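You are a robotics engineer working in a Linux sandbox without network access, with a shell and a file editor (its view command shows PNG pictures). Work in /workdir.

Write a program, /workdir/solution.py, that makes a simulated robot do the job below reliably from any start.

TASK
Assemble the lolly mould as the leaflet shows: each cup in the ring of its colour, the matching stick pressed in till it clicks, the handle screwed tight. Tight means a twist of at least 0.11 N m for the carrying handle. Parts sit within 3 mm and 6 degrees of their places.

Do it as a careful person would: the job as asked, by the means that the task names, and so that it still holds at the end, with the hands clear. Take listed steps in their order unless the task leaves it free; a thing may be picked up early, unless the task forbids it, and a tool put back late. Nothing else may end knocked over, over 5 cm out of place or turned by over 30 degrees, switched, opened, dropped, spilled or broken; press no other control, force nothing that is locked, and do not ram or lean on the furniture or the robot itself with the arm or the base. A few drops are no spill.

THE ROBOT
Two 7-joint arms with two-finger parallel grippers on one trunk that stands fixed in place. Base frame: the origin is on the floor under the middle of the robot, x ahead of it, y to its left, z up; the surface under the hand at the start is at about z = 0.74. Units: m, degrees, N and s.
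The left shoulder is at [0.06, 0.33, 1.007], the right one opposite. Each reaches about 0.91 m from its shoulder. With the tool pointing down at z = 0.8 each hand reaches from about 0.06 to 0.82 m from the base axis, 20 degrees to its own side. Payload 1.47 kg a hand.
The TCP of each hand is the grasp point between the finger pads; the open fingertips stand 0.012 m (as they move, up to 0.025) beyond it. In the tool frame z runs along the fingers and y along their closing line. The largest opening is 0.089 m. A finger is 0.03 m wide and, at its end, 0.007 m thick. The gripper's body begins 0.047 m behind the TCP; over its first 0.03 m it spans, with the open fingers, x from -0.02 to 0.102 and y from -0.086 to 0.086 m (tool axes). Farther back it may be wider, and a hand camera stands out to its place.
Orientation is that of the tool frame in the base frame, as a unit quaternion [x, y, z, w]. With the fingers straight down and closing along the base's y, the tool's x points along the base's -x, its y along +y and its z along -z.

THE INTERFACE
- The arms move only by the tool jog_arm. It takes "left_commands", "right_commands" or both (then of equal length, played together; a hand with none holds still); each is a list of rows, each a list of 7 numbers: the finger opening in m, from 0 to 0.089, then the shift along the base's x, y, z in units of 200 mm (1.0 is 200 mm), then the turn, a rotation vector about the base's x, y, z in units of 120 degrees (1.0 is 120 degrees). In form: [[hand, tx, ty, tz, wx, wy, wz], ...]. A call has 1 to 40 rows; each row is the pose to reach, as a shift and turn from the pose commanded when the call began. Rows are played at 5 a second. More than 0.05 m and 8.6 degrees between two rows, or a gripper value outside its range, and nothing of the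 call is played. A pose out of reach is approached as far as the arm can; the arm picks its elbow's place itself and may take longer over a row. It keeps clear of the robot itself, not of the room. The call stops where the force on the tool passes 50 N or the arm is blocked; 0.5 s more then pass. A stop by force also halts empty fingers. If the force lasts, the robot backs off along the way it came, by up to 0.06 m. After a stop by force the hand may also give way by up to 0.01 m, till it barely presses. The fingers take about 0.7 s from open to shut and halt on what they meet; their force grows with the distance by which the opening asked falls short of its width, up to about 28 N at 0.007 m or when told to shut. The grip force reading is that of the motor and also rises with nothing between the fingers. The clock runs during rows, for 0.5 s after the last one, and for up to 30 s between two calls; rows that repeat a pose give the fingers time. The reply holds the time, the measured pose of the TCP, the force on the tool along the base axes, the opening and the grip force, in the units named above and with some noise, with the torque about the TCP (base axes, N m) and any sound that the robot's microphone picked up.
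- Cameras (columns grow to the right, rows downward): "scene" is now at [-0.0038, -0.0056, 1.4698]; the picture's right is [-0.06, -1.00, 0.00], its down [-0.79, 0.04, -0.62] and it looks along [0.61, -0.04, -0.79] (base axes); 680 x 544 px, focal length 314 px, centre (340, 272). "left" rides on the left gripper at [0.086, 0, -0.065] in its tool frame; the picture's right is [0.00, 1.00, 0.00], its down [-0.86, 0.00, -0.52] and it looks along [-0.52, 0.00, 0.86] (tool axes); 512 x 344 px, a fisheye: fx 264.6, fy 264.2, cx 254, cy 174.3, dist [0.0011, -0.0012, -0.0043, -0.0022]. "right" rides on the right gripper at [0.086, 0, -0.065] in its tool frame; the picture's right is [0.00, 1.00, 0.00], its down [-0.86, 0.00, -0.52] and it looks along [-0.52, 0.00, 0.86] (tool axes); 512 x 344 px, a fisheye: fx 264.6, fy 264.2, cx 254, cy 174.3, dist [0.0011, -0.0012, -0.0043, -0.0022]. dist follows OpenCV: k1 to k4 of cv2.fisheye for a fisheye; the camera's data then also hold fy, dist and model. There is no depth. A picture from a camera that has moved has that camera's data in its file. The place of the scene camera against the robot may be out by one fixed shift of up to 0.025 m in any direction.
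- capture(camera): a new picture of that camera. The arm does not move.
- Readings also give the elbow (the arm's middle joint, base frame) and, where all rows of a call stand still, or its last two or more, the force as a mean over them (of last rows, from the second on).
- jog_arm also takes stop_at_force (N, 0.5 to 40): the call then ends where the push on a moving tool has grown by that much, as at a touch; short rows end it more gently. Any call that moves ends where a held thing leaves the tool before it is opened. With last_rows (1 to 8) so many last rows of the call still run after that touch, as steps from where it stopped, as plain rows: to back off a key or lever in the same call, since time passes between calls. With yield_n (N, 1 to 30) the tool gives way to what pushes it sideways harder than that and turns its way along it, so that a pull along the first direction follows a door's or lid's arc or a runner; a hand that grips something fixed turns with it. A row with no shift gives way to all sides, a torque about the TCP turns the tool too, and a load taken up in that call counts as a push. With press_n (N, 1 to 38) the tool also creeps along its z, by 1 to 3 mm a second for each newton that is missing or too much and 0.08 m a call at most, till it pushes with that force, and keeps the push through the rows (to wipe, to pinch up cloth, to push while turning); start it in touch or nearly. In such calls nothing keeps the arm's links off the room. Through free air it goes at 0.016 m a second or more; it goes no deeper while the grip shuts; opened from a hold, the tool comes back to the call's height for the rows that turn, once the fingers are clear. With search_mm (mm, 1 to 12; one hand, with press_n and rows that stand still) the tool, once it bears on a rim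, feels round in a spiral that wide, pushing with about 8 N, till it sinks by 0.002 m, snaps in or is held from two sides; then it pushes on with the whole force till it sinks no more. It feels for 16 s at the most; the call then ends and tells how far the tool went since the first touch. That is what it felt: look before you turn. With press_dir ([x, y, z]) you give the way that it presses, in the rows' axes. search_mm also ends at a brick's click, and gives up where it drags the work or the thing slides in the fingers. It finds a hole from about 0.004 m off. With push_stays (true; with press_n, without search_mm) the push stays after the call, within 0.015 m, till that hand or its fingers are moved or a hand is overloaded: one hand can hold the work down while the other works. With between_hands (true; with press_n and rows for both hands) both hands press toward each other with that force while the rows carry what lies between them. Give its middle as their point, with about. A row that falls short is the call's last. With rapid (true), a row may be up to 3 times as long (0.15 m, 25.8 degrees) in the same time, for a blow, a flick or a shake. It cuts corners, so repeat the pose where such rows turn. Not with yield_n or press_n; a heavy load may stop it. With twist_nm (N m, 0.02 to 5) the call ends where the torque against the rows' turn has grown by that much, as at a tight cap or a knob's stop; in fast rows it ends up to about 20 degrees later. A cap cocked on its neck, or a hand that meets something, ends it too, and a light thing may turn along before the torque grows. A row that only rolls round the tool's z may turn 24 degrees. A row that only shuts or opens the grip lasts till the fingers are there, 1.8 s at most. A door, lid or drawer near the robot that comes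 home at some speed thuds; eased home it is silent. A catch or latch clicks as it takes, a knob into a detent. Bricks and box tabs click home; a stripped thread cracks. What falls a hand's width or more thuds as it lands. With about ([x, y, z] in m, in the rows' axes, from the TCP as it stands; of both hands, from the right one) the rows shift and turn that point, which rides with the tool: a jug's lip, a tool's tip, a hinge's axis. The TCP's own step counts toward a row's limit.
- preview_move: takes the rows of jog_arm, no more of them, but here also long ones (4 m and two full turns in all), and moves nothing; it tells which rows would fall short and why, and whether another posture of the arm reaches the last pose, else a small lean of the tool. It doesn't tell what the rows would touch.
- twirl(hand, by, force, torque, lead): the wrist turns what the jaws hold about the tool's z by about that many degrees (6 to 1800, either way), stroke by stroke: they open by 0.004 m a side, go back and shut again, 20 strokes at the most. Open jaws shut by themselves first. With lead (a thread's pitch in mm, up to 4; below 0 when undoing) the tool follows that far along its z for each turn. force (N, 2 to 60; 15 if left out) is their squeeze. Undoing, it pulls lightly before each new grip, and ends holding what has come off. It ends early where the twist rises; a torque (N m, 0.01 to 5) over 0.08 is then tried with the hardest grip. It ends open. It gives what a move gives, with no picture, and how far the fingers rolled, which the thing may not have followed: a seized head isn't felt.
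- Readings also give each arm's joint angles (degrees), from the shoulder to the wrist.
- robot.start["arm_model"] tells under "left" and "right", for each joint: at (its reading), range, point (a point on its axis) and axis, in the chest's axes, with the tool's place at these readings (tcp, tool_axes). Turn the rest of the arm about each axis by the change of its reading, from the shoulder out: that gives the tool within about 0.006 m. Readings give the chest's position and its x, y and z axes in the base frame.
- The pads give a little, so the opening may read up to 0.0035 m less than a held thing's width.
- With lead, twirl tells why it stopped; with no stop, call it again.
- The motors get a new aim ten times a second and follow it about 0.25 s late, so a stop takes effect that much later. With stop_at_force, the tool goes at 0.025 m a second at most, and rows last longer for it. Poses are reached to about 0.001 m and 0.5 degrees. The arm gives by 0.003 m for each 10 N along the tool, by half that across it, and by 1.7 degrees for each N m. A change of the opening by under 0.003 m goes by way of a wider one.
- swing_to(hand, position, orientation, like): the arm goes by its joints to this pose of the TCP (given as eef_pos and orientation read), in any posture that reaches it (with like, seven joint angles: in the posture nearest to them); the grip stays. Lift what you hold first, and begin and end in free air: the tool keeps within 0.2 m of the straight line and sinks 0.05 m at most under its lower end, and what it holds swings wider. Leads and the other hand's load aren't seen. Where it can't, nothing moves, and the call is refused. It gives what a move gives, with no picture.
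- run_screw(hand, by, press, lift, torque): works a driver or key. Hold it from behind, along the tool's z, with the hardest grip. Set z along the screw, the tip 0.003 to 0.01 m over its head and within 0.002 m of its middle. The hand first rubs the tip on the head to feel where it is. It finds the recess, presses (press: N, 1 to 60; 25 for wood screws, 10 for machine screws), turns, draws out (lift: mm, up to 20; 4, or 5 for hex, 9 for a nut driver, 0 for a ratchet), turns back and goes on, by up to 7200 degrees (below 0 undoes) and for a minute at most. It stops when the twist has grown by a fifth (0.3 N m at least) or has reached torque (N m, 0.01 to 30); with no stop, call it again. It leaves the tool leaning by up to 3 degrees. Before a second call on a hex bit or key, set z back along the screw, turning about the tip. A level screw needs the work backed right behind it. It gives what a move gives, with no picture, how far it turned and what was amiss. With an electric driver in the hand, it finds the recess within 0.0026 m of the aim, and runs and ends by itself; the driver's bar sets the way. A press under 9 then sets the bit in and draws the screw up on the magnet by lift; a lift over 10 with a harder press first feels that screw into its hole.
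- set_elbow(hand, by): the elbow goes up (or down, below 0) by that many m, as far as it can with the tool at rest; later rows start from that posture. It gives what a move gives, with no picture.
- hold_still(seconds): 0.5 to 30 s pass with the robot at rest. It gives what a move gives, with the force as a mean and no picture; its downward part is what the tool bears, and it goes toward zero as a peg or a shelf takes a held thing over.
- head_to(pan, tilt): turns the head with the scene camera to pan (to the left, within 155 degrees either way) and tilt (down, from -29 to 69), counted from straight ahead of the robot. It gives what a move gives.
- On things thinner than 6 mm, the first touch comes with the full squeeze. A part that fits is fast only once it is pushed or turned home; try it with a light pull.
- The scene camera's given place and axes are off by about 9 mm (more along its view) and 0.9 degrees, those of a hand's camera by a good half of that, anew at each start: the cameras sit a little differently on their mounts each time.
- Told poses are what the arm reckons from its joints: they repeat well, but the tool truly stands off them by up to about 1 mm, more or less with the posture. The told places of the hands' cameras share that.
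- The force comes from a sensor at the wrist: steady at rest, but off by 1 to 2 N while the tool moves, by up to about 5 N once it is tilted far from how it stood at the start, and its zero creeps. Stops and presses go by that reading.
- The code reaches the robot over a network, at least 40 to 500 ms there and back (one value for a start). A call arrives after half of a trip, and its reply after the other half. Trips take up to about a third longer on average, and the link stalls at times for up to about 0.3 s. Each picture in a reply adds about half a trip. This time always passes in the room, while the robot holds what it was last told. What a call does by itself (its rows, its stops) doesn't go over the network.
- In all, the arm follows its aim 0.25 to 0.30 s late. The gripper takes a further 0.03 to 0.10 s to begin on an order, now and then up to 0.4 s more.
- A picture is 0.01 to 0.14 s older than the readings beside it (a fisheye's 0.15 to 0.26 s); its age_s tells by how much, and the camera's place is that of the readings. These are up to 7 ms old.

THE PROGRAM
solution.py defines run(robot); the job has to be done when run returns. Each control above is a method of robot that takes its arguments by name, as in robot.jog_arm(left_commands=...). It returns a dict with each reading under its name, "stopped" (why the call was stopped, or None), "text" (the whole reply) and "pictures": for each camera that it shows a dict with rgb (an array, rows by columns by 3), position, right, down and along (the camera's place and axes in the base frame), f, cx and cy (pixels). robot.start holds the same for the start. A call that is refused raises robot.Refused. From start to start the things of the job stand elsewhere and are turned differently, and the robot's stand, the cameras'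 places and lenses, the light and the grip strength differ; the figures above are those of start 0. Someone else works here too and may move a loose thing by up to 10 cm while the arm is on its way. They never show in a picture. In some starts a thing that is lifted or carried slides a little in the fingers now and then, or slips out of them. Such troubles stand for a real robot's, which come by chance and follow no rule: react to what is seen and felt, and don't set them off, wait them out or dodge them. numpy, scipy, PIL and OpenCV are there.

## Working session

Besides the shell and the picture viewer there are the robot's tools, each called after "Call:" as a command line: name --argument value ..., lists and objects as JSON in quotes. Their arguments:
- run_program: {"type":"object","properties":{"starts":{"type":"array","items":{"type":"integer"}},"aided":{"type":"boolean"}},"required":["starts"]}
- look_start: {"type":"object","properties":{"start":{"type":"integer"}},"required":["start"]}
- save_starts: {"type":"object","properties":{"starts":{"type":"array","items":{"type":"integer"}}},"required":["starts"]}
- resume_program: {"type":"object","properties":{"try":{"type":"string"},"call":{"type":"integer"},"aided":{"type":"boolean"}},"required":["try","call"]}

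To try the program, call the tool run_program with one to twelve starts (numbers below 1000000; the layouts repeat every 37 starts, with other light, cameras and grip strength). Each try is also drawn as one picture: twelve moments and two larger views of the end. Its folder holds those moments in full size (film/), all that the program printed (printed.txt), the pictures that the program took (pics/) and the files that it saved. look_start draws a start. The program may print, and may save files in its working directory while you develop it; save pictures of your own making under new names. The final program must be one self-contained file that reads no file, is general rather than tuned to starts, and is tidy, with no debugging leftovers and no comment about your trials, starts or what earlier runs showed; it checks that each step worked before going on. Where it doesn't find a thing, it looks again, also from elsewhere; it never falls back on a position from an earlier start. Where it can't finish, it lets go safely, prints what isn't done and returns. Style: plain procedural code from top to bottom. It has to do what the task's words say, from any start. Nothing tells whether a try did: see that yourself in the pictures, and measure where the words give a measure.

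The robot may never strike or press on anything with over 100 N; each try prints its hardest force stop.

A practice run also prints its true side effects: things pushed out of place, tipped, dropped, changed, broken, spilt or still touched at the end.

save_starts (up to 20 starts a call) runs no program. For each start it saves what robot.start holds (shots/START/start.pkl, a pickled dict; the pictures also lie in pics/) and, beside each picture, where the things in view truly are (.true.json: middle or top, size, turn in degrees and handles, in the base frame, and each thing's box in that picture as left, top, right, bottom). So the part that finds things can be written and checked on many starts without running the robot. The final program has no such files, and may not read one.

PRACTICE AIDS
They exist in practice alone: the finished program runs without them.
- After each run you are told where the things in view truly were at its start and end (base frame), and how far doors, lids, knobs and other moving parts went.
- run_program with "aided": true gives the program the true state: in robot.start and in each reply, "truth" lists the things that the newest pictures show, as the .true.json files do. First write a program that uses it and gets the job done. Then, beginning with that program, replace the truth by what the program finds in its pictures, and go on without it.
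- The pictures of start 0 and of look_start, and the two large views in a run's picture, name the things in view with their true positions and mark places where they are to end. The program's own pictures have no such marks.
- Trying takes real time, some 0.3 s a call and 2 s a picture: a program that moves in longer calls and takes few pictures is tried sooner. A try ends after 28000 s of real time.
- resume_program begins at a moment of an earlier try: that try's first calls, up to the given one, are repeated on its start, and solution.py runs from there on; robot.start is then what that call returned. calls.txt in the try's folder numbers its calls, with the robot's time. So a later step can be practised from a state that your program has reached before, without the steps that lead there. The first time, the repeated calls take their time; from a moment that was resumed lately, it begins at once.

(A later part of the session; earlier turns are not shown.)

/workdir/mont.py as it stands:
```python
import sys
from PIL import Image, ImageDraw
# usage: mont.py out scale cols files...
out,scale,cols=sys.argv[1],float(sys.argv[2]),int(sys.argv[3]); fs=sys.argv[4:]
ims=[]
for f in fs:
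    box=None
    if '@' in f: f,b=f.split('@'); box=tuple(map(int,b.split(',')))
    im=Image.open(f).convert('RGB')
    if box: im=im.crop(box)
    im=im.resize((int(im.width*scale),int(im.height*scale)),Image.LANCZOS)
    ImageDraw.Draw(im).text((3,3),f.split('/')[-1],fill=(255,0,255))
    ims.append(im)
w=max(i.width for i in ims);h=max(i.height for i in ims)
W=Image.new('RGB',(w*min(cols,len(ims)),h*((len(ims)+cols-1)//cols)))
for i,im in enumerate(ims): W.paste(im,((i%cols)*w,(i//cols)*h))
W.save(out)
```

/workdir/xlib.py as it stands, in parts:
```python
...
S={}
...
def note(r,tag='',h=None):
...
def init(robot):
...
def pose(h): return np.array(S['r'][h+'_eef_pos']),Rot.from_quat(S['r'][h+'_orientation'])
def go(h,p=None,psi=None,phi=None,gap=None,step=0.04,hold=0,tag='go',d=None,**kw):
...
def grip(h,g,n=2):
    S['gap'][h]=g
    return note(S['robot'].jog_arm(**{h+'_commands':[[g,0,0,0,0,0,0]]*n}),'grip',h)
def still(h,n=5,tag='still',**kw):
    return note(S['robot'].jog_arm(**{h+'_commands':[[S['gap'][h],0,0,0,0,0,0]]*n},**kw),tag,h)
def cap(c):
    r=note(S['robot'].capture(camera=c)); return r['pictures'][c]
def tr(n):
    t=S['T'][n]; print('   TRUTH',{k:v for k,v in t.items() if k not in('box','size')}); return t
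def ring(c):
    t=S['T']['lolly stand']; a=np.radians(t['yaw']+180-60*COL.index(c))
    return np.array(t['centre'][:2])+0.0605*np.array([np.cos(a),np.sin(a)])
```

```bash
cd /workdir; cat $(ls -d runs/* | tail -1)/printed.txt | cut -c1-260
```

```text
3.3 go r p=[0.3501, -0.4499, 1.0504] F=[0.0, 0.0, 0.0] T=[-0.02, -0.01, 0.0] gap=0.0888 gf=0.0 j=[36, -47, -40, 131, -28, 89, -82] 
8.2 go l p=[0.5732, 0.1305, 0.9788] F=[0.2, -0.1, 0.1] T=[0.01, 0.02, 0.0] gap=0.0888 gf=0.0 j=[36, 16, -17, 96, 5, 69, -16] 
9.4 go l p=[0.5912, 0.1329, 0.9703] F=[0.3, -0.2, 0.1] T=[0.03, 0.04, 0.01] gap=0.0888 gf=0.1 j=[38, 20, -21, 92, 8, 70, -5] 
11.3 go l p=[0.5923, 0.1344, 0.86] F=[0.1, -0.5, 0.0] T=[0.08, -0.01, 0.0] gap=0.06 gf=0.1 j=[37, 26, -19, 102, 10, 53, -7] 
13.0 go l p=[0.5915, 0.1343, 0.8252] F=[0.0, -0.2, 0.2] T=[0.03, -0.02, 0.01] gap=0.06 gf=0.1 j=[36, 29, -18, 104, 12, 49, -8] 
14.7 grip l p=[0.592, 0.1342, 0.8255] F=[0.0, -0.3, 0.4] T=[0.04, -0.02, 0.0] gap=0.0352 gf=28.1 j=[36, 29, -18, 104, 11, 49, -7]  left_mean force: [0.04, -0.02, 0.19] right_mean force: [0.08, 0.1, -0.01]
   TRUTH {'name': 'blue lolly cup', 'centre': [0.592, 0.135, 0.788], 'yaw': -69.0, 'tilt': 0, 'foot_top_z': [0.748, 0.829]}
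17.2 go l p=[0.5919, 0.1343, 0.936] F=[0.2, -0.1, -0.4] T=[0.03, 0.04, 0.0] gap=0.0348 gf=27.7 j=[36, 21, -19, 96, 8, 64, -5]  left_mean force: [-0.2, 0.03, 0.29] right_mean force: [0.17, 0.1, 0.09]
   TRUTH {'name': 'blue lolly cup', 'centre': [0.591, 0.134, 0.899], 'yaw': -69.0, 'tilt': 0, 'foot_top_z': [0.859, 0.939]}
[ 0.5801486  -0.04069222]
19.5 go l p=[0.58, -0.0402, 0.8995] F=[0.2, 0.6, -0.3] T=[-0.07, 0.02, 0.0] gap=0.0348 gf=28.0 j=[46, 38, -15, 76, 10, 68, 10] 
   TRUTH {'name': 'blue lolly cup', 'centre': [0.58, -0.041, 0.863], 'yaw': -69.0, 'tilt': 0, 'foot_top_z': [0.823, 0.903]}
22.9 go l p=[0.5802, -0.0416, 0.845] F=[0.0, -0.4, 0.0] T=[0.06, 0.0, 0.01] gap=0.0348 gf=28.0 j=[45, 41, -14, 80, 11, 60, 9] 
   TRUTH {'name': 'blue lolly cup', 'centre': [0.58, -0.041, 0.808], 'yaw': -69.0, 'tilt': 1, 'foot_top_z': [0.767, 0.848]}
25.1 go l p=[0.5809, -0.0407, 0.8369] F=[0.2, -0.5, 1.1] T=[0.02, -0.02, 0.0] gap=0.0348 gf=28.0 j=[45, 42, -14, 80, 10, 60, 10] stopped in row 5 (left hand): the force on the tool changed by as much as was asked; the commanded pose now lies on the row's line,
   TRUTH {'name': 'blue lolly cup', 'centre': [0.58, -0.041, 0.8], 'yaw': -69.0, 'tilt': 0, 'foot_top_z': [0.76, 0.84]}
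   TRUTH {'name': 'lolly stand', 'centre': [0.637, -0.02, 0.787], 'yaw': -100.0, 'tilt': 0, 'foot_top_z': [0.748, 0.825]}
27.0 grip l p=[0.5809, -0.0406, 0.8369] F=[0.1, -0.2, 0.6] T=[0.04, 0.01, -0.01] gap=0.0496 gf=0.1 j=[45, 42, -14, 80, 10, 60, 10]  left_mean force: [-0.02, -0.27, 0.45] right_mean force: [0.0, 0.16, 0.03]
28.4 go l p=[0.5796, -0.0411, 0.9175] F=[0.2, -0.3, -0.1] T=[0.05, 0.04, -0.01] gap=0.0496 gf=0.1 j=[45, 36, -14, 75, 9, 69, 11] 
   TRUTH {'name': 'blue lolly cup', 'centre': [0.58, -0.041, 0.796], 'yaw': -66.0, 'tilt': 0, 'foot_top_z': [0.756, 0.836]}
   TRUTH {'name': 'lolly stand', 'centre': [0.637, -0.02, 0.787], 'yaw': -100.0, 'tilt': 0, 'foot_top_z': [0.748, 0.825]}
31.9 go l p=[0.4502, 0.3505, 0.9988] F=[0.2, 0.1, 0.5] T=[0.0, 0.01, 0.01] gap=0.0496 gf=0.0 j=[31, -19, -31, 128, -10, 69, -14] 
35.8 go r p=[0.6107, -0.2242, 0.9502] F=[0.0, 0.3, -0.1] T=[-0.05, 0.0, 0.0] gap=0.0404 gf=0.0 j=[43, 22, -38, 96, 15, 67, -9] 
38.3 go r p=[0.6113, -0.2222, 0.8803] F=[0.1, 0.1, 0.0] T=[-0.02, 0.02, 0.0] gap=0.0404 gf=0.0 j=[42, 26, -35, 102, 18, 57, -11] 
40.1 go r p=[0.6105, -0.2223, 0.8422] F=[-0.2, 0.3, 1.9] T=[-0.02, 0.02, 0.01] gap=0.0408 gf=1.1 j=[40, 30, -33, 104, 20, 53, -12] 
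41.9 grip r p=[0.6116, -0.2226, 0.8458] F=[0.2, -0.4, 5.2] T=[0.07, -0.04, 0.0] gap=0.0148 gf=28.0 j=[40, 29, -33, 104, 20, 53, -12]  left_mean force: [0.11, -0.08, -0.02] right_mean force: [-0.47, -0.78, 5.81]
44.8 go r p=[0.6106, -0.2224, 0.9418] F=[-0.1, 0.0, 0.0] T=[0.01, -0.02, 0.0] gap=0.0148 gf=27.9 j=[43, 23, -37, 96, 15, 66, -8]  left_mean force: [0.15, -0.33, -0.04] right_mean force: [-0.16, 0.05, 0.14]
   TRUTH {'name': 'blue lolly stick', 'centre': [0.611, -0.223, 0.906], 'yaw': -93.0, 'tilt': 0, 'foot_top_z': [0.855, 0.957]}
47.1 go r p=[0.5807, -0.0414, 0.9599] F=[0.2, 0.0, 0.2] T=[-0.03, 0.01, -0.01] gap=0.0148 gf=28.0 j=[54, 29, -33, 84, 16, 72, 9] 
50.7 go l p=[0.5201, 0.1995, 0.9297] F=[0.2, -0.3, -0.1] T=[0.0, -0.01, -0.02] gap=0.0496 gf=0.1 j=[88, -82, -97, 145, 0, 17, -94] 
52.3 go r p=[0.5799, -0.0408, 0.9249] F=[0.1, 0.2, 0.1] T=[-0.03, 0.0, 0.01] gap=0.0148 gf=26.9 j=[54, 29, -32, 89, 17, 66, 9] 
   TRUTH {'name': 'blue lolly stick', 'centre': [0.581, -0.041, 0.889], 'yaw': -93.0, 'tilt': 0, 'foot_top_z': [0.838, 0.94]}
55.6 go r p=[0.58, -0.0404, 0.885] F=[-0.1, 0.0, -0.1] T=[0.01, -0.01, 0.0] gap=0.0148 gf=27.8 j=[54, 32, -30, 92, 18, 61, 8] 
59.7 go r p=[0.58, -0.0403, 0.867] F=[0.1, 0.3, -0.5] T=[-0.05, 0.01, 0.01] gap=0.0148 gf=27.5 j=[53, 33, -30, 93, 18, 59, 8] stopped in row 12 (right hand): the force on the tool changed by as much as was asked; the commanded pose now lies on the row's line, 
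   TRUTH {'name': 'blue lolly stick', 'centre': [0.581, -0.04, 0.832], 'yaw': -93.0, 'tilt': 0, 'foot_top_z': [0.781, 0.883]}
62.0 go r p=[0.5802, -0.0403, 0.8668] F=[-0.2, 0.0, 1.5] T=[-0.04, -0.04, 0.0] gap=0.0148 gf=28.0 j=[53, 33, -30, 93, 18, 59, 8]  left_mean force: [0.07, -0.22, -0.09] right_mean force: [-0.24, 0.01, 1.28]
63.4 go r p=[0.5802, -0.0402, 0.8668] F=[-0.1, 0.0, 2.7] T=[-0.04, 0.0, 0.01] gap=0.0148 gf=27.5 j=[53, 33, -30, 93, 18, 59, 8]  left_mean force: [0.07, -0.17, -0.03] right_mean force: [-0.23, 0.05, 2.46]
64.9 go r p=[0.5805, -0.04, 0.8668] F=[0.0, -0.3, 3.4] T=[-0.06, -0.07, 0.01] gap=0.0148 gf=27.5 j=[53, 33, -30, 93, 18, 59, 7]  left_mean force: [0.0, -0.11, 0.02] right_mean force: [-0.09, -0.31, 3.47]
66.3 go r p=[0.5808, -0.04, 0.8669] F=[-0.1, 0.3, 4.7] T=[-0.04, 0.01, 0.02] gap=0.0148 gf=27.8 j=[53, 33, -30, 93, 19, 59, 8]  left_mean force: [0.03, -0.13, -0.13] right_mean force: [-1.08, -0.6, 5.21]
67.8 go r p=[0.5806, -0.0402, 0.8668] F=[-0.2, 0.1, 6.4] T=[-0.07, 0.05, 0.01] gap=0.0148 gf=27.8 j=[53, 33, -30, 93, 18, 59, 7]  left_mean force: [0.01, -0.14, -0.1] right_mean force: [-0.73, -0.26, 6.55]
69.2 go r p=[0.5813, -0.0395, 0.8668] F=[-0.6, -0.1, 7.4] T=[-0.05, 0.05, 0.01] gap=0.0148 gf=28.1 j=[53, 34, -30, 92, 18, 60, 8]  left_mean force: [0.09, -0.11, -0.1] right_mean force: [-0.74, -0.08, 7.33]
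70.7 go r p=[0.5813, -0.0397, 0.8667] F=[-1.7, -0.6, 9.0] T=[-0.08, 0.07, 0.0] gap=0.0148 gf=27.7 j=[53, 33, -30, 92, 18, 59, 8]  left_mean force: [0.17, -0.07, -0.09] right_mean force: [-1.53, -0.51, 9.15]
72.1 go r p=[0.5813, -0.0397, 0.8666] F=[-2.2, -0.7, 10.6] T=[-0.08, 0.07, 0.0] gap=0.0148 gf=27.6 j=[53, 33, -30, 93, 18, 59, 8]  left_mean force: [0.14, 0.0, -0.1] right_mean force: [-2.17, -0.76, 10.59]
73.5 go r p=[0.5812, -0.0394, 0.8663] F=[-2.9, -0.9, 12.1] T=[-0.12, 0.09, -0.01] gap=0.0148 gf=27.8 j=[53, 33, -30, 93, 18, 59, 8]  left_mean force: [0.1, 0.01, -0.2] right_mean force: [-2.88, -1.08, 12.14]
75.0 go r p=[0.5814, -0.0392, 0.8664] F=[-3.2, -1.2, 13.8] T=[-0.04, 0.12, -0.02] gap=0.0148 gf=27.9 j=[53, 33, -30, 93, 18, 59, 8]  left_mean force: [0.11, -0.04, -0.22] right_mean force: [-3.36, -1.28, 13.92]
76.4 go r p=[0.5815, -0.0393, 0.8663] F=[-2.5, -1.5, 14.6] T=[-0.12, 0.06, -0.01] gap=0.0148 gf=28.0 j=[53, 33, -30, 93, 18, 59, 8]  left_mean force: [0.18, -0.18, -0.2] right_mean force: [-2.46, -1.44, 14.71]
77.9 go r p=[0.582, -0.0393, 0.8664] F=[-2.6, -1.6, 15.9] T=[-0.1, 0.0, -0.02] gap=0.0148 gf=28.1 j=[53, 34, -30, 92, 18, 60, 8]  left_mean force: [0.16, -0.26, -0.2] right_mean force: [-3.02, -1.82, 15.83]
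79.3 go r p=[0.5821, -0.0394, 0.8663] F=[-3.7, -2.5, 17.6] T=[-0.15, 0.1, -0.03] gap=0.0148 gf=27.2 j=[52, 34, -29, 92, 19, 60, 7]  left_mean force: [0.15, -0.28, -0.2] right_mean force: [-3.86, -2.45, 17.9]
80.8 go r p=[0.5818, -0.0393, 0.8662] F=[-4.4, -1.8, 19.2] T=[-0.14, 0.24, -0.01] gap=0.0148 gf=27.7 j=[53, 34, -29, 92, 18, 59, 8]  left_mean force: [0.04, -0.27, -0.25] right_mean force: [-4.35, -1.92, 19.33]
   TRUTH {'name': 'blue lolly stick', 'centre': [0.582, -0.039, 0.831], 'yaw': -93.0, 'tilt': 0, 'foot_top_z': [0.78, 0.882]}
   TRUTH {'name': 'blue lolly cup', 'centre': [0.582, -0.039, 0.796], 'yaw': -66.0, 'tilt': 0, 'foot_top_z': [0.756, 0.836]}
84.2 grip r p=[0.5811, -0.039, 0.8668] F=[0.1, 0.0, 0.0] T=[0.0, 0.02, 0.0] gap=0.0404 gf=0.0 j=[53, 33, -29, 93, 18, 59, 8]  left_mean force: [-0.1, -0.28, -0.2] right_mean force: [0.06, -0.04, 0.16]
86.2 go r p=[0.5801, -0.0402, 0.9316] F=[0.0, -0.1, 0.2] T=[0.01, -0.01, 0.01] gap=0.0404 gf=0.1 j=[52, 30, -30, 87, 16, 68, 10] 
   TRUTH {'name': 'blue lolly stick', 'centre': [0.581, -0.04, 0.831], 'yaw': -93.0, 'tilt': 0, 'foot_top_z': [0.78, 0.882]}
   TRUTH {'name': 'blue lolly cup', 'centre': [0.581, -0.04, 0.796], 'yaw': -66.0, 'tilt': 0, 'foot_top_z': [0.756, 0.836]}
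```

```bash
cd /workdir; R=runs/006_start0; grep -o "stopped in.*" $R/printed.txt; ls $R/pics/*.png | xargs -n1 basename | tr '\n' ' '; cd $R/pics; F=($(ls *.png | grep -v ^000)); python3 ../../../mont.py ../../../v/a.png 1.25 3 ${F[@]:0:9}; python3 ../../../mont.py ../../../v/b.png 1.25 3 ${F[@]:9:15}
```

```text
stopped in row 5 (left hand): the force on the tool changed by as much as was asked; the commanded pose now lies on the row's line, as far along as the tool got stopped in row 5 (left hand): the force on the tool changed by as much as was asked; the commanded pose now lies on the row's line, as far along as the tool got
stopped in row 12 (right hand): the force on the tool changed by as much as was asked; the commanded pose now lies on the row's line, as far along as the tool got heard: snap stopped in row 12 (right hand): the force on the tool changed by as much as was asked; the commanded pose now lies on the row's line, as far along as the tool got
000_left.png 000_right.png 000_scene.png 005_left.png 007_left.png 011_left.png 013_left.png 015_left.png 018_left.png 021_left.png 024_left.png 028_right.png 031_right.png 034_right.png 037_right.png 041_left.png 043_right.png 044_left.png 046_right.png 048_left.png 050_right.png 051_left.png 070_right.png 071_left.png 075_right.png 076_left.png 
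```

View /workdir/v/a.png

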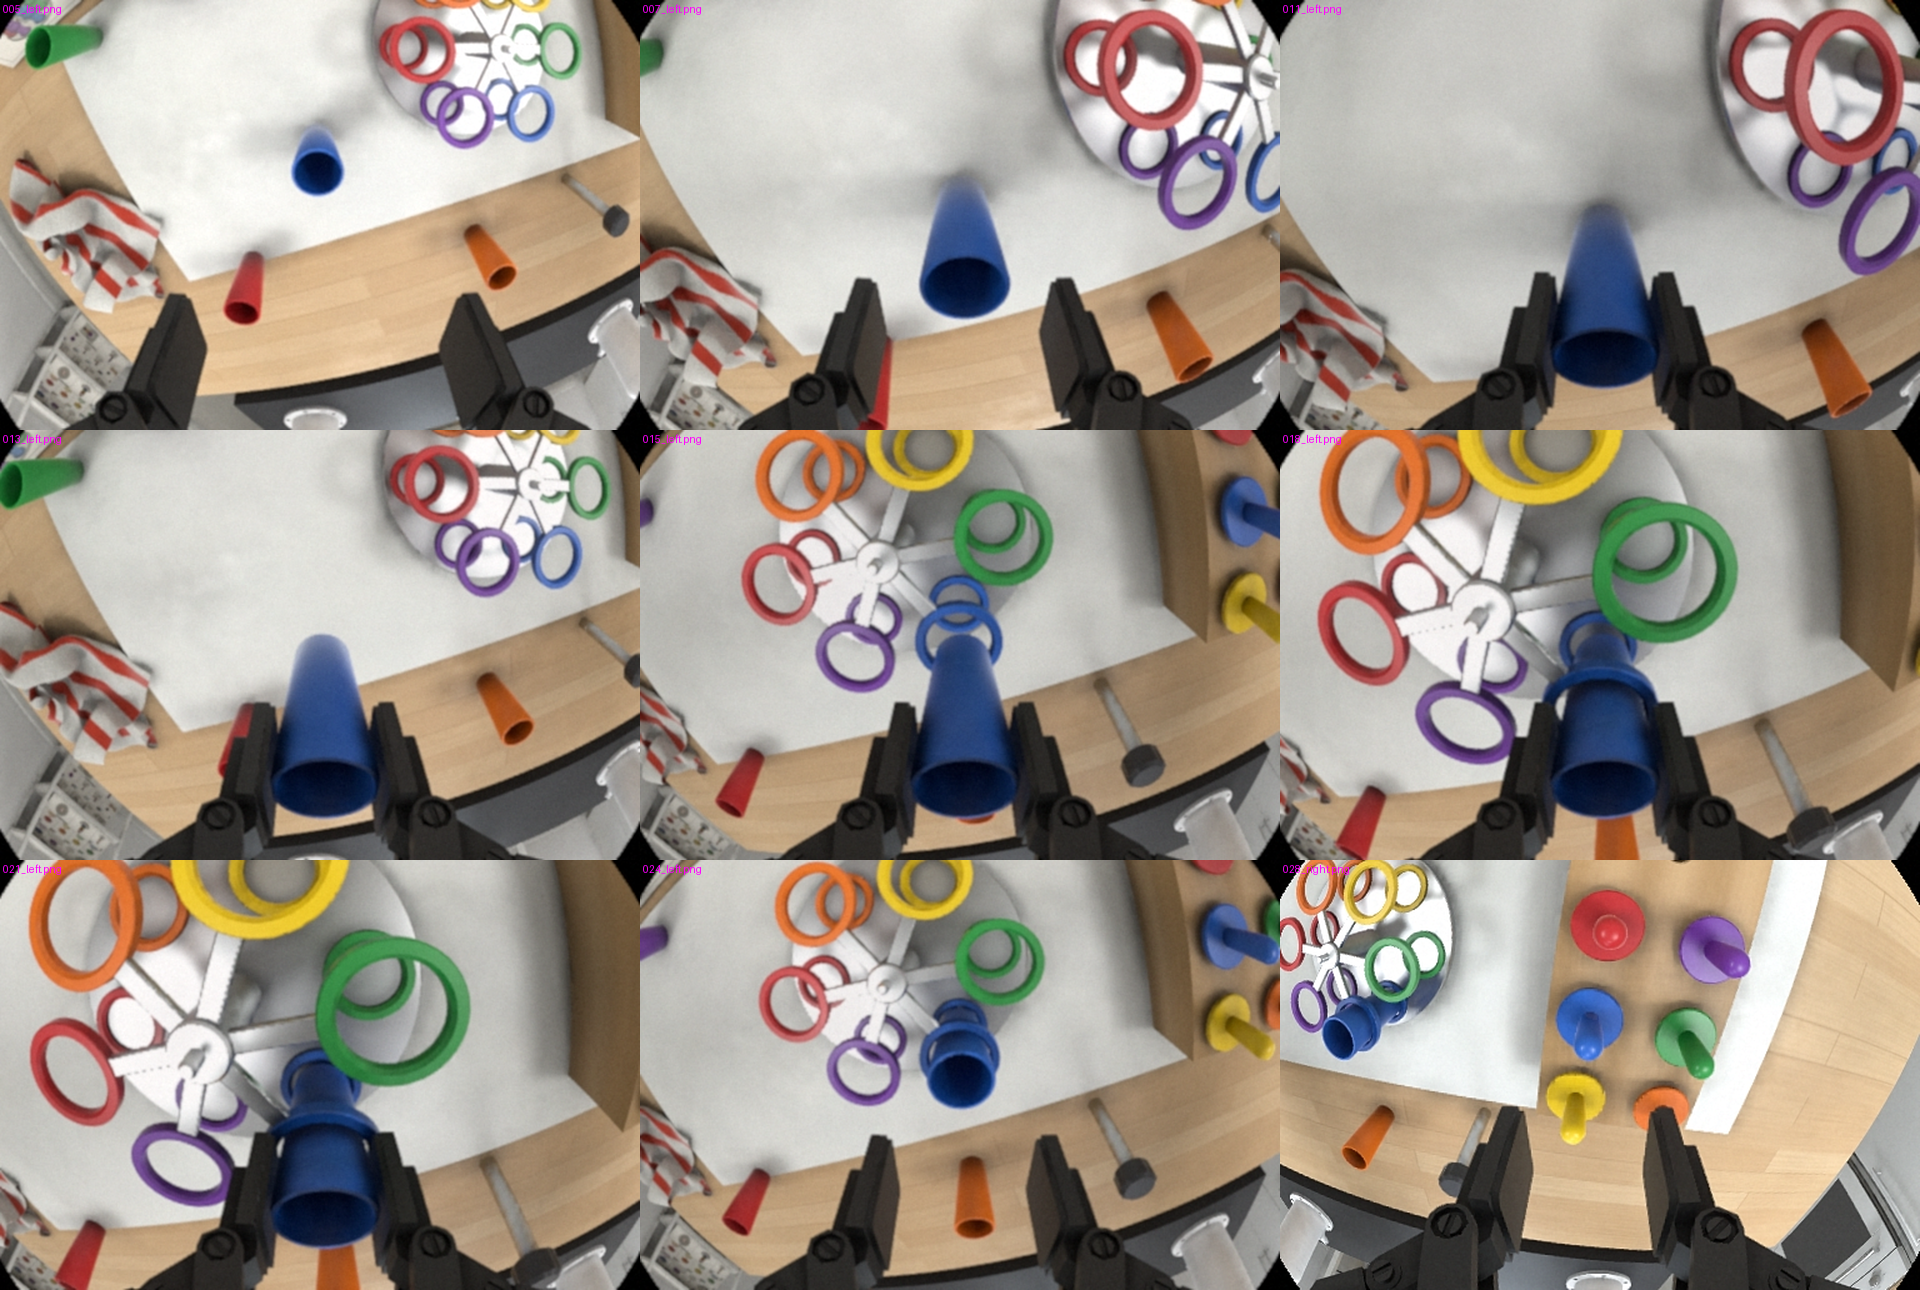

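View /workdir/v/b.png

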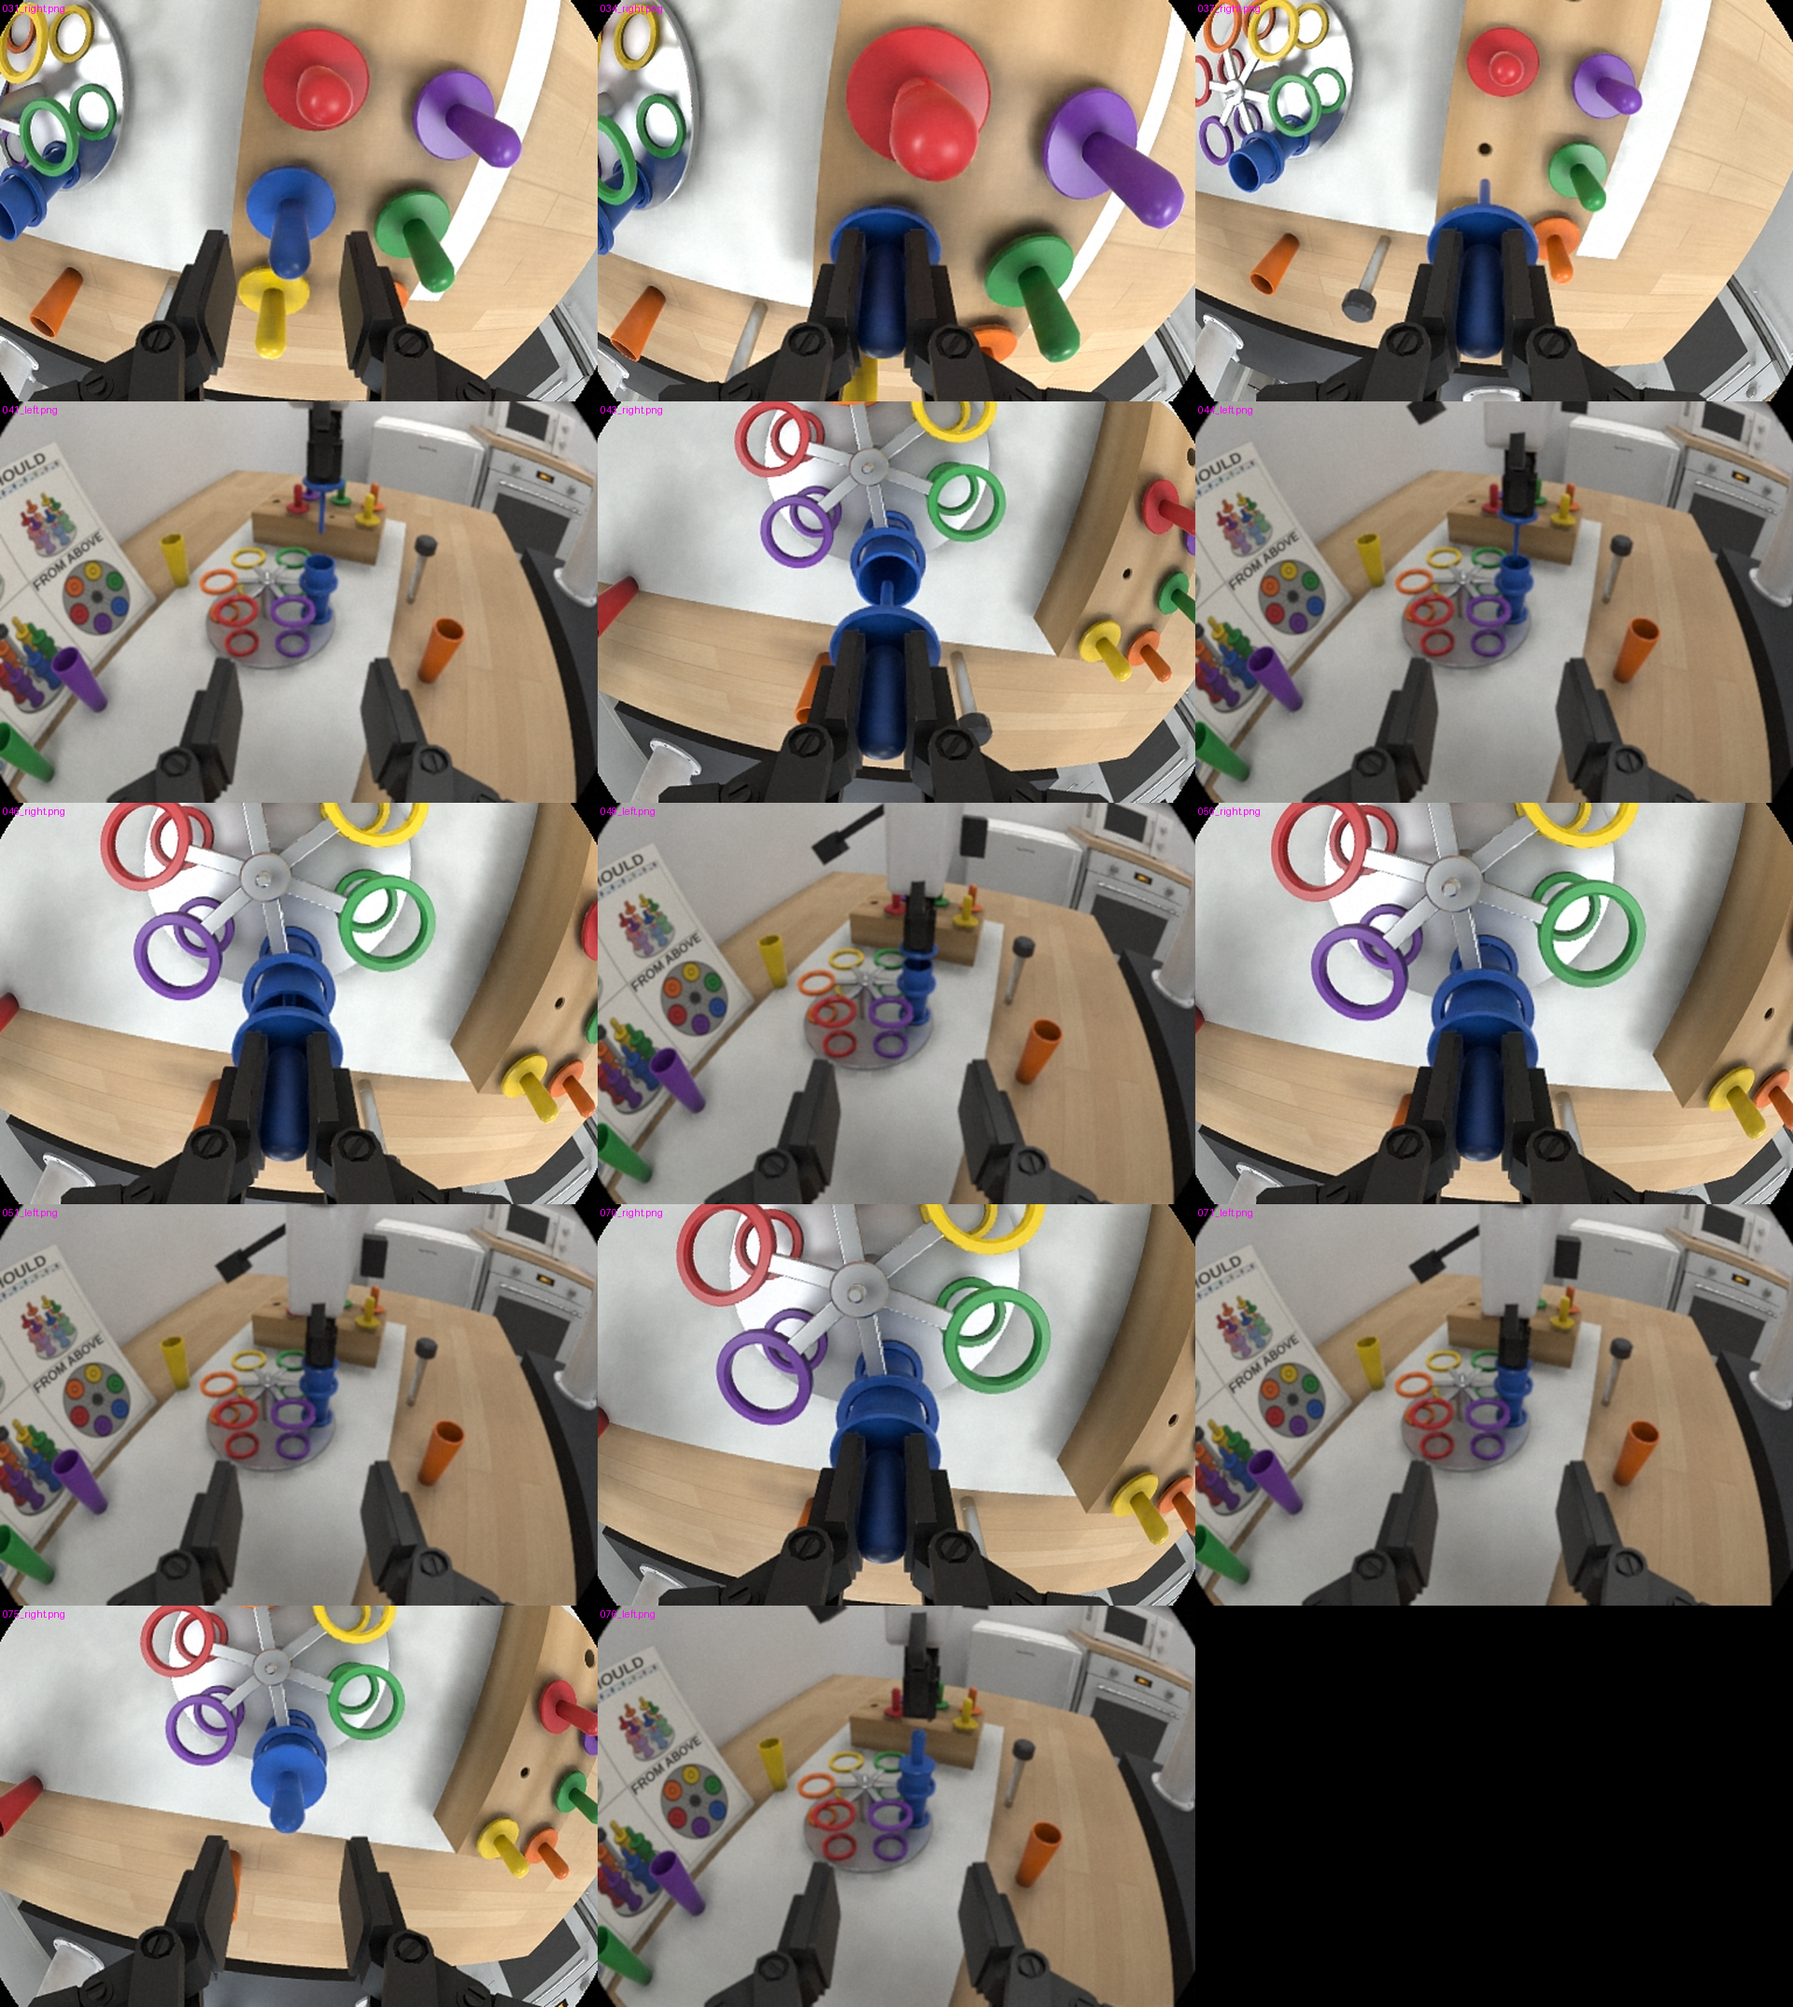

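```bash
cd /workdir
cat > e2.py <<'E'
def tw(h,**kw):
    t=time.time(); r=note(S['robot'].twirl(hand=h,**kw),'twirl '+str(kw),h); print('real',time.time()-t)
    M=pose(h)[1].as_matrix(); psi=np.degrees(np.arctan2(M[0,1],-M[1,1])); print('psi',psi); S['ang'][h][0]=psi; S['gap'][h]=r[h+'_finger_gap']
    return r
def A(robot):
    L,R='left','right'
    go(L,[0.35,0.45,1.05],psi=-150)
    s=S['T']['carrying handle']['centre']; c=np.array(S['T']['lolly stand']['centre'][:2])
    go(R,[s[0],s[1],0.93],psi=60,gap=0.06); t=time.time(); cap(R); print('real cap',time.time()-t)
    t=time.time();go(R,[s[0],s[1],0.843],step=0.02);print('real go',time.time()-t); grip(R,0.0)
    go(R,d=[0,0,0.12],hold=2); cap(R); tr('carrying handle')
    go(R,[*c,0.96]); go(R,[*c,0.935],hold=1); cap(R); tr('carrying handle');tr('lolly stand')
    go(R,[*c,0.91],step=0.002,stop_at_force=3); cap(R); tr('carrying handle')
    still(R,10,press_n=6); still(R,3)
    go(R,psi=20,press_n=5);go(R,psi=-20,press_n=5);go(R,psi=-60,press_n=5); cap(R); tr('carrying handle');tr('lolly stand')
    grip(R,0.045); go(R,psi=60); cap(R); tr('carrying handle')
    tw(R,by=360,lead=1.0); cap(R); tr('carrying handle');tr('lolly stand')
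    tw(R,by=1800,lead=1.0); cap(R); tr('carrying handle');tr('lolly stand')
    tw(R,by=720,lead=1.0,torque=0.2,force=28); cap(R); tr('carrying handle');tr('lolly stand')
    grip(R,0.0); 
    go(R,d=[0,0,0.03],step=0.005,hold=4); cap(R); tr('carrying handle');tr('lolly stand')
    go(R,d=[-0.07,0.1,0],step=0.02,hold=4); go(R,d=[0,0,-0.05],step=0.004,stop_at_force=8); grip(R,0.06); go(R,d=[0,0,0.1]); cap(R); tr('carrying handle');tr('lolly stand')
def B(robot):
    L,R='left','right'
    go(L,[0.35,0.45,1.05],psi=-150)
    t=tr('lolly stand'); c=np.array(t['centre'][:2])
    go(R,[*c,0.93],psi=60); cap(R)
    go(R,psi=-30); cap(R)
    q=ring('red'); print(q)
    a=np.degrees(np.arctan2(*(q-c)[::-1]))
    go(R,[*q,0.88],psi=a,gap=0.06);cap(R)
    go(R,[*q,0.826],step=0.01,stop_at_force=5); grip(R,0.0);cap(R)
    go(R,d=[0,0,0.02],step=0.002,hold=4);cap(R);tr('lolly stand')
    go(R,d=[0.1,0,0],step=0.005,hold=4);cap(R);tr('lolly stand')
    go(R,d=[0,0,-0.03],step=0.002,stop_at_force=8);grip(R,0.06);go(R,d=[0,0,0.1]);cap(R);tr('lolly stand')
def run(robot):
    init(robot)
    (A if S['T']['lolly stand']['centre'][0]>0.6 else B)(robot)
E
cat xlib.py e2.py > solution.py
```

```text
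(no output)
```

Call:
run_program --starts '[0,17]' --aided true

```text
start 0: the program ran to its end; ended at 185 s after 35 calls; force stops 0; side effects: none; picture: runs/007_start0/film.png
truly, at the start (base frame, m): lolly stand middle [0.637, -0.02, 0.787], turned -100.0 degrees; red lolly cup middle [0.486, 0.247, 0.789], turned -132.0 degrees; orange lolly cup middle [0.427, 0.001, 0.78], turned -90.0 degrees; yellow lolly cup middle [0.8, -0.044, 0.788], turned 45.0 degrees; green lolly cup middle [0.773, 0.293, 0.789], turned 101.0 degrees; blue lolly cup middle [0.592, 0.134, 0.788], turned -69.0 degrees; purple lolly cup middle [0.769, 0.184, 0.789], turned 110.0 degrees; red lolly stick middle [0.671, -0.223, 0.81], turned -90.0 degrees; orange lolly stick middle [0.551, -0.287, 0.81], turned -90.0 degrees; yellow lolly stick middle [0.551, -0.223, 0.81], turned -90.0 degrees; green lolly stick middle [0.611, -0.287, 0.81], turned -90.0 degrees; blue lolly stick middle [0.611, -0.223, 0.81], turned -90.0 degrees; purple lolly stick middle [0.671, -0.287, 0.81], turned -90.0 degrees; carrying handle middle [0.459, -0.133, 0.794], turned -175.0 degrees; drying block middle [0.636, -0.255, 0.779], turned -90.0 degrees; white backdrop board middle [0.641, -0.03, 0.744], turned -90.0 degrees
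truly, at the end (base frame, m): lolly stand middle [0.567, 0.081, 0.787], turned -100.0 degrees; red lolly cup middle [0.486, 0.247, 0.788], turned -132.0 degrees; orange lolly cup middle [0.427, 0.001, 0.78], turned -90.0 degrees; yellow lolly cup middle [0.8, -0.044, 0.788], turned 45.0 degrees; green lolly cup middle [0.773, 0.293, 0.789], turned 101.0 degrees; blue lolly cup middle [0.577, 0.182, 0.788], turned -137.0 degrees; purple lolly cup middle [0.769, 0.184, 0.788], turned 110.0 degrees; red lolly stick middle [0.671, -0.223, 0.81], turned -90.0 degrees; orange lolly stick middle [0.551, -0.287, 0.81], turned -90.0 degrees; yellow lolly stick middle [0.551, -0.223, 0.81], turned -90.0 degrees; green lolly stick middle [0.611, -0.287, 0.81], turned -90.0 degrees; blue lolly stick middle [0.611, -0.223, 0.81], turned -90.0 degrees; purple lolly stick middle [0.671, -0.287, 0.81], turned -90.0 degrees; carrying handle middle [0.567, 0.081, 0.87], turned -131.0 degrees; white backdrop board middle [0.641, -0.03, 0.744], turned -90.0 degrees; tea towel middle [0.584, 0.447, 0.761], its own corners [[0.703, 0.467, 0.741], [0.576, 0.521, 0.741], [0.517, 0.379, 0.741], [0.544, 0.336, 0.74]], 22% lying open
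20, 'lead': 1.0, 'torque': 0.2, 'force': 28} r p=[0.6369, -0.0194, 0.9176] F=[-0.3, -0.1, -0.2] T=[0.02, -0.05, 0.01] gap=0.044 gf=0.1 j=[42, 41, -21, 69, 14, 72, 162]  left_mean force: [0.34, -0.51, -0.05] right_mean force: [-0.32, -0.16, -0.27] fingers rolled: 720.0 strokes: 5
real 81.85576105117798
psi -140.0170540559295
   TRUTH {'name': 'carrying handle', 'centre': [0.637, -0.02, 0.87], 'yaw': -132.0, 'tilt': 0, 'foot_top_z': [0.816, 0.924]}
   TRUTH {'name': 'lolly stand', 'centre': [0.637, -0.02, 0.787], 'yaw': -100.0, 'tilt': 0, 'foot_top_z': [0.748, 0.825]}
171.5 grip r p=[0.637, -0.0196, 0.9179] F=[0.1, -0.6, 0.2] T=[0.02, -0.01, 0.0] gap=0.0292 gf=28.0 j=[42, 41, -21, 69, 14, 72, 161]  left_mean force: [0.31, -0.59, 0.02] right_mean force: [-0.07, -0.26, 0.19]
174.6 go r p=[0.6375, -0.0197, 0.9476] F=[-0.2, 0.1, -11.8] T=[-0.03, -0.04, 0.01] gap=0.0292 gf=28.0 j=[40, 41, -21, 63, 14, 78, 162]  left_mean force: [0.24, -0.57, 0.04] right_mean force: [-0.23, 0.01, -11.76]
   TRUTH {'name': 'carrying handle', 'centre': [0.637, -0.02, 0.899], 'yaw': -132.0, 'tilt': 1, 'foot_top_z': [0.845, 0.954]}
   TRUTH {'name': 'lolly stand', 'centre': [0.637, -0.019, 0.817], 'yaw': -100.0, 'tilt': 1, 'foot_top_z': [0.777, 0.856]}
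178.1 go r p=[0.5673, 0.0807, 0.9478] F=[-0.1, -0.1, -11.4] T=[0.01, -0.02, 0.02] gap=0.0292 gf=28.5 j=[51, 40, -19, 65, 13, 77, 173]  left_mean force: [0.2, -0.57, -0.1] right_mean force: [-0.19, 0.09, -11.54]
181.1 go r p=[0.5678, 0.0813, 0.918] F=[-0.4, -0.2, -8.4] T=[0.0, -0.13, -0.01] gap=0.0292 gf=27.7 j=[51, 41, -19, 69, 13, 72, 173] stopped in row 11 (right hand): the force on the tool changed by as much as was asked; the commanded pose now lies on the row's line, as far along as the tool got stopped in row 11 (right hand): the force on the tool changed by as much as was asked; the commanded pose now lies on the row's line, as far along as the tool got
182.6 grip r p=[0.5674, 0.081, 0.9182] F=[-0.2, 0.3, -0.2] T=[-0.05, -0.03, 0.02] gap=0.06 gf=0.0 j=[51, 41, -19, 69, 13, 72, 173]  left_mean force: [0.32, -0.55, -0.04] right_mean force: [-0.06, -0.03, -1.34]
184.0 go r p=[0.5668, 0.0802, 1.0175] F=[0.0, -0.1, -0.8] T=[0.01, -0.01, 0.01] gap=0.06 gf=0.1 j=[48, 42, -19, 50, 13, 89, 174] 
   TRUTH {'name': 'carrying handle', 'centre': [0.567, 0.081, 0.87], 'yaw': -131.0, 'tilt': 0, 'foot_top_z': [0.816, 0.924]}
   TRUTH {'name': 'lolly stand', 'centre': [0.567, 0.081, 0.787], 'yaw': -100.0, 'tilt': 0, 'foot_top_z': [0.748, 0.825]}

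start 17: the program ran to its end; ended at 35 s after 19 calls; force stops 0; side effects: none; picture: runs/007_start17/film.png
truly, at the start (base frame, m): lolly stand middle [0.457, -0.092, 0.785], turned -176.0 degrees; red lolly cup middle [0.649, 0.055, 0.788], turned 71.0 degrees; orange lolly cup middle [0.498, 0.06, 0.788], turned -100.0 degrees; yellow lolly cup middle [0.654, -0.131, 0.788], turned 140.0 degrees; green lolly cup middle [0.49, 0.215, 0.789], turned -174.0 degrees; blue lolly cup middle [0.723, 0.122, 0.789], turned -82.0 degrees; purple lolly cup middle [0.528, 0.129, 0.789], turned 159.0 degrees; red lolly stick middle [0.671, -0.273, 0.81], turned -90.0 degrees; orange lolly stick middle [0.551, -0.337, 0.81], turned -90.0 degrees; yellow lolly stick middle [0.551, -0.273, 0.81], turned -90.0 degrees; green lolly stick middle [0.611, -0.337, 0.81], turned -90.0 degrees; blue lolly stick middle [0.611, -0.273, 0.81], turned -90.0 degrees; purple lolly stick middle [0.671, -0.337, 0.81], turned -90.0 degrees; carrying handle middle [0.723, -0.416, 0.802], turned -41.0 degrees; drying block middle [0.636, -0.305, 0.779], turned -90.0 degrees; white backdrop board middle [0.641, -0.08, 0.744], turned -90.0 degrees
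truly, at the end (base frame, m): lolly stand middle [0.554, -0.09, 0.787], turned -177.0 degrees; red lolly cup middle [0.649, 0.055, 0.788], turned 71.0 degrees; orange lolly cup middle [0.498, 0.06, 0.788], turned -100.0 degrees; yellow lolly cup middle [0.655, -0.131, 0.788], turned 140.0 degrees; green lolly cup middle [0.49, 0.215, 0.789], turned -174.0 degrees; blue lolly cup middle [0.723, 0.122, 0.789], turned -82.0 degrees; purple lolly cup middle [0.528, 0.129, 0.789], turned 159.0 degrees; red lolly stick middle [0.671, -0.273, 0.81], turned -90.0 degrees; orange lolly stick middle [0.551, -0.337, 0.81], turned -90.0 degrees; yellow lolly stick middle [0.551, -0.273, 0.81], turned -90.0 degrees; green lolly stick middle [0.611, -0.337, 0.81], turned -90.0 degrees; blue lolly stick middle [0.611, -0.273, 0.81], turned -90.0 degrees; purple lolly stick middle [0.671, -0.337, 0.81], turned -90.0 degrees; carrying handle middle [0.723, -0.416, 0.802], turned -41.0 degrees; white backdrop board middle [0.641, -0.08, 0.744], turned -90.0 degrees; drying block middle [0.636, -0.305, 0.779], turned -90.0 degrees
w': -176.0, 'tilt': 5, 'foot_top_z': [0.74, 0.83]}
7.0 go r p=[0.4567, -0.0926, 0.9305] F=[0.0, -0.4, 0.0] T=[0.05, 0.0, 0.0] gap=0.0889 gf=0.0 j=[65, 1, -34, 122, 0, 57, -29] 
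10.6 go r p=[0.4568, -0.0918, 0.9306] F=[0.1, -0.2, -0.2] T=[0.03, 0.02, 0.0] gap=0.0889 gf=0.1 j=[62, 1, -31, 122, 1, 56, 61] 
[ 0.51735263 -0.08777973]
12.6 go r p=[0.518, -0.0884, 0.8795] F=[0.4, -0.1, 0.2] T=[0.02, 0.05, 0.0] gap=0.06 gf=0.0 j=[54, 16, -28, 113, 10, 52, 17] 
15.8 go r p=[0.5171, -0.0882, 0.8261] F=[2.8, -1.0, 0.5] T=[0.01, -0.04, -0.09] gap=0.0597 gf=0.0 j=[52, 21, -26, 116, 13, 44, 14] 
17.9 grip r p=[0.5166, -0.0878, 0.8258] F=[0.4, -0.5, -0.1] T=[0.02, 0.03, -0.1] gap=0.0467 gf=28.1 j=[52, 21, -26, 116, 13, 45, 15]  left_mean force: [0.04, 0.13, -0.12] right_mean force: [0.59, -0.5, 0.11]
21.9 go r p=[0.5168, -0.088, 0.8433] F=[-1.3, -0.4, -8.1] T=[0.08, 0.05, -0.02] gap=0.0467 gf=27.6 j=[52, 20, -26, 116, 11, 47, 16]  left_mean force: [0.04, 0.04, -0.09] right_mean force: [-1.44, -0.39, -8.2]
   TRUTH {'name': 'lolly stand', 'centre': [0.461, -0.092, 0.795], 'yaw': -176.0, 'tilt': 12, 'foot_top_z': [0.739, 0.851]}
26.9 go r p=[0.6168, -0.0877, 0.8456] F=[-1.8, -0.4, -7.9] T=[0.02, 0.03, 0.01] gap=0.0467 gf=27.7 j=[43, 36, -25, 91, 17, 57, 9] 
28.5 go r p=[0.6175, -0.0878, 0.8442] F=[2.7, 0.0, -5.1] T=[0.03, 0.05, -0.01] gap=0.0467 gf=27.8 j=[43, 36, -25, 91, 17, 56, 9]  left_mean force: [0.0, -0.04, -0.04] right_mean force: [1.54, 0.03, -5.76]
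   TRUTH {'name': 'lolly stand', 'centre': [0.559, -0.09, 0.799], 'yaw': -178.0, 'tilt': 9, 'foot_top_z': [0.748, 0.85]}
32.2 go r p=[0.6178, -0.0886, 0.8239] F=[1.9, -0.8, -4.0] T=[0.14, -0.02, 0.0] gap=0.0467 gf=27.7 j=[42, 38, -24, 91, 18, 55, 8] stopped in row 14 (right hand): the force on the tool changed by as much as was asked; the commanded pose now lies on the row's line, as far along as the tool got stopped in row 14 (right hand): the force on the tool changed by as much as was asked; the commanded pose now lies on the row's line, as far along as the tool got
33.5 grip r p=[0.6174, -0.0876, 0.8234] F=[2.8, -1.0, -1.8] T=[-0.01, 0.0, -0.07] gap=0.0593 gf=0.0 j=[43, 38, -24, 91, 18, 55, 9]  left_mean force: [0.13, 0.08, -0.19] right_mean force: [1.7, -1.04, -1.93]
34.9 go r p=[0.6167, -0.0883, 0.923] F=[0.6, -0.4, 0.2] T=[0.06, 0.09, -0.01] gap=0.0597 gf=0.1 j=[43, 31, -25, 85, 14, 67, 11] 
   TRUTH {'name': 'lolly stand', 'centre': [0.554, -0.09, 0.787], 'yaw': -177.0, 'tilt': 0, 'foot_top_z': [0.748, 0.825]}
```

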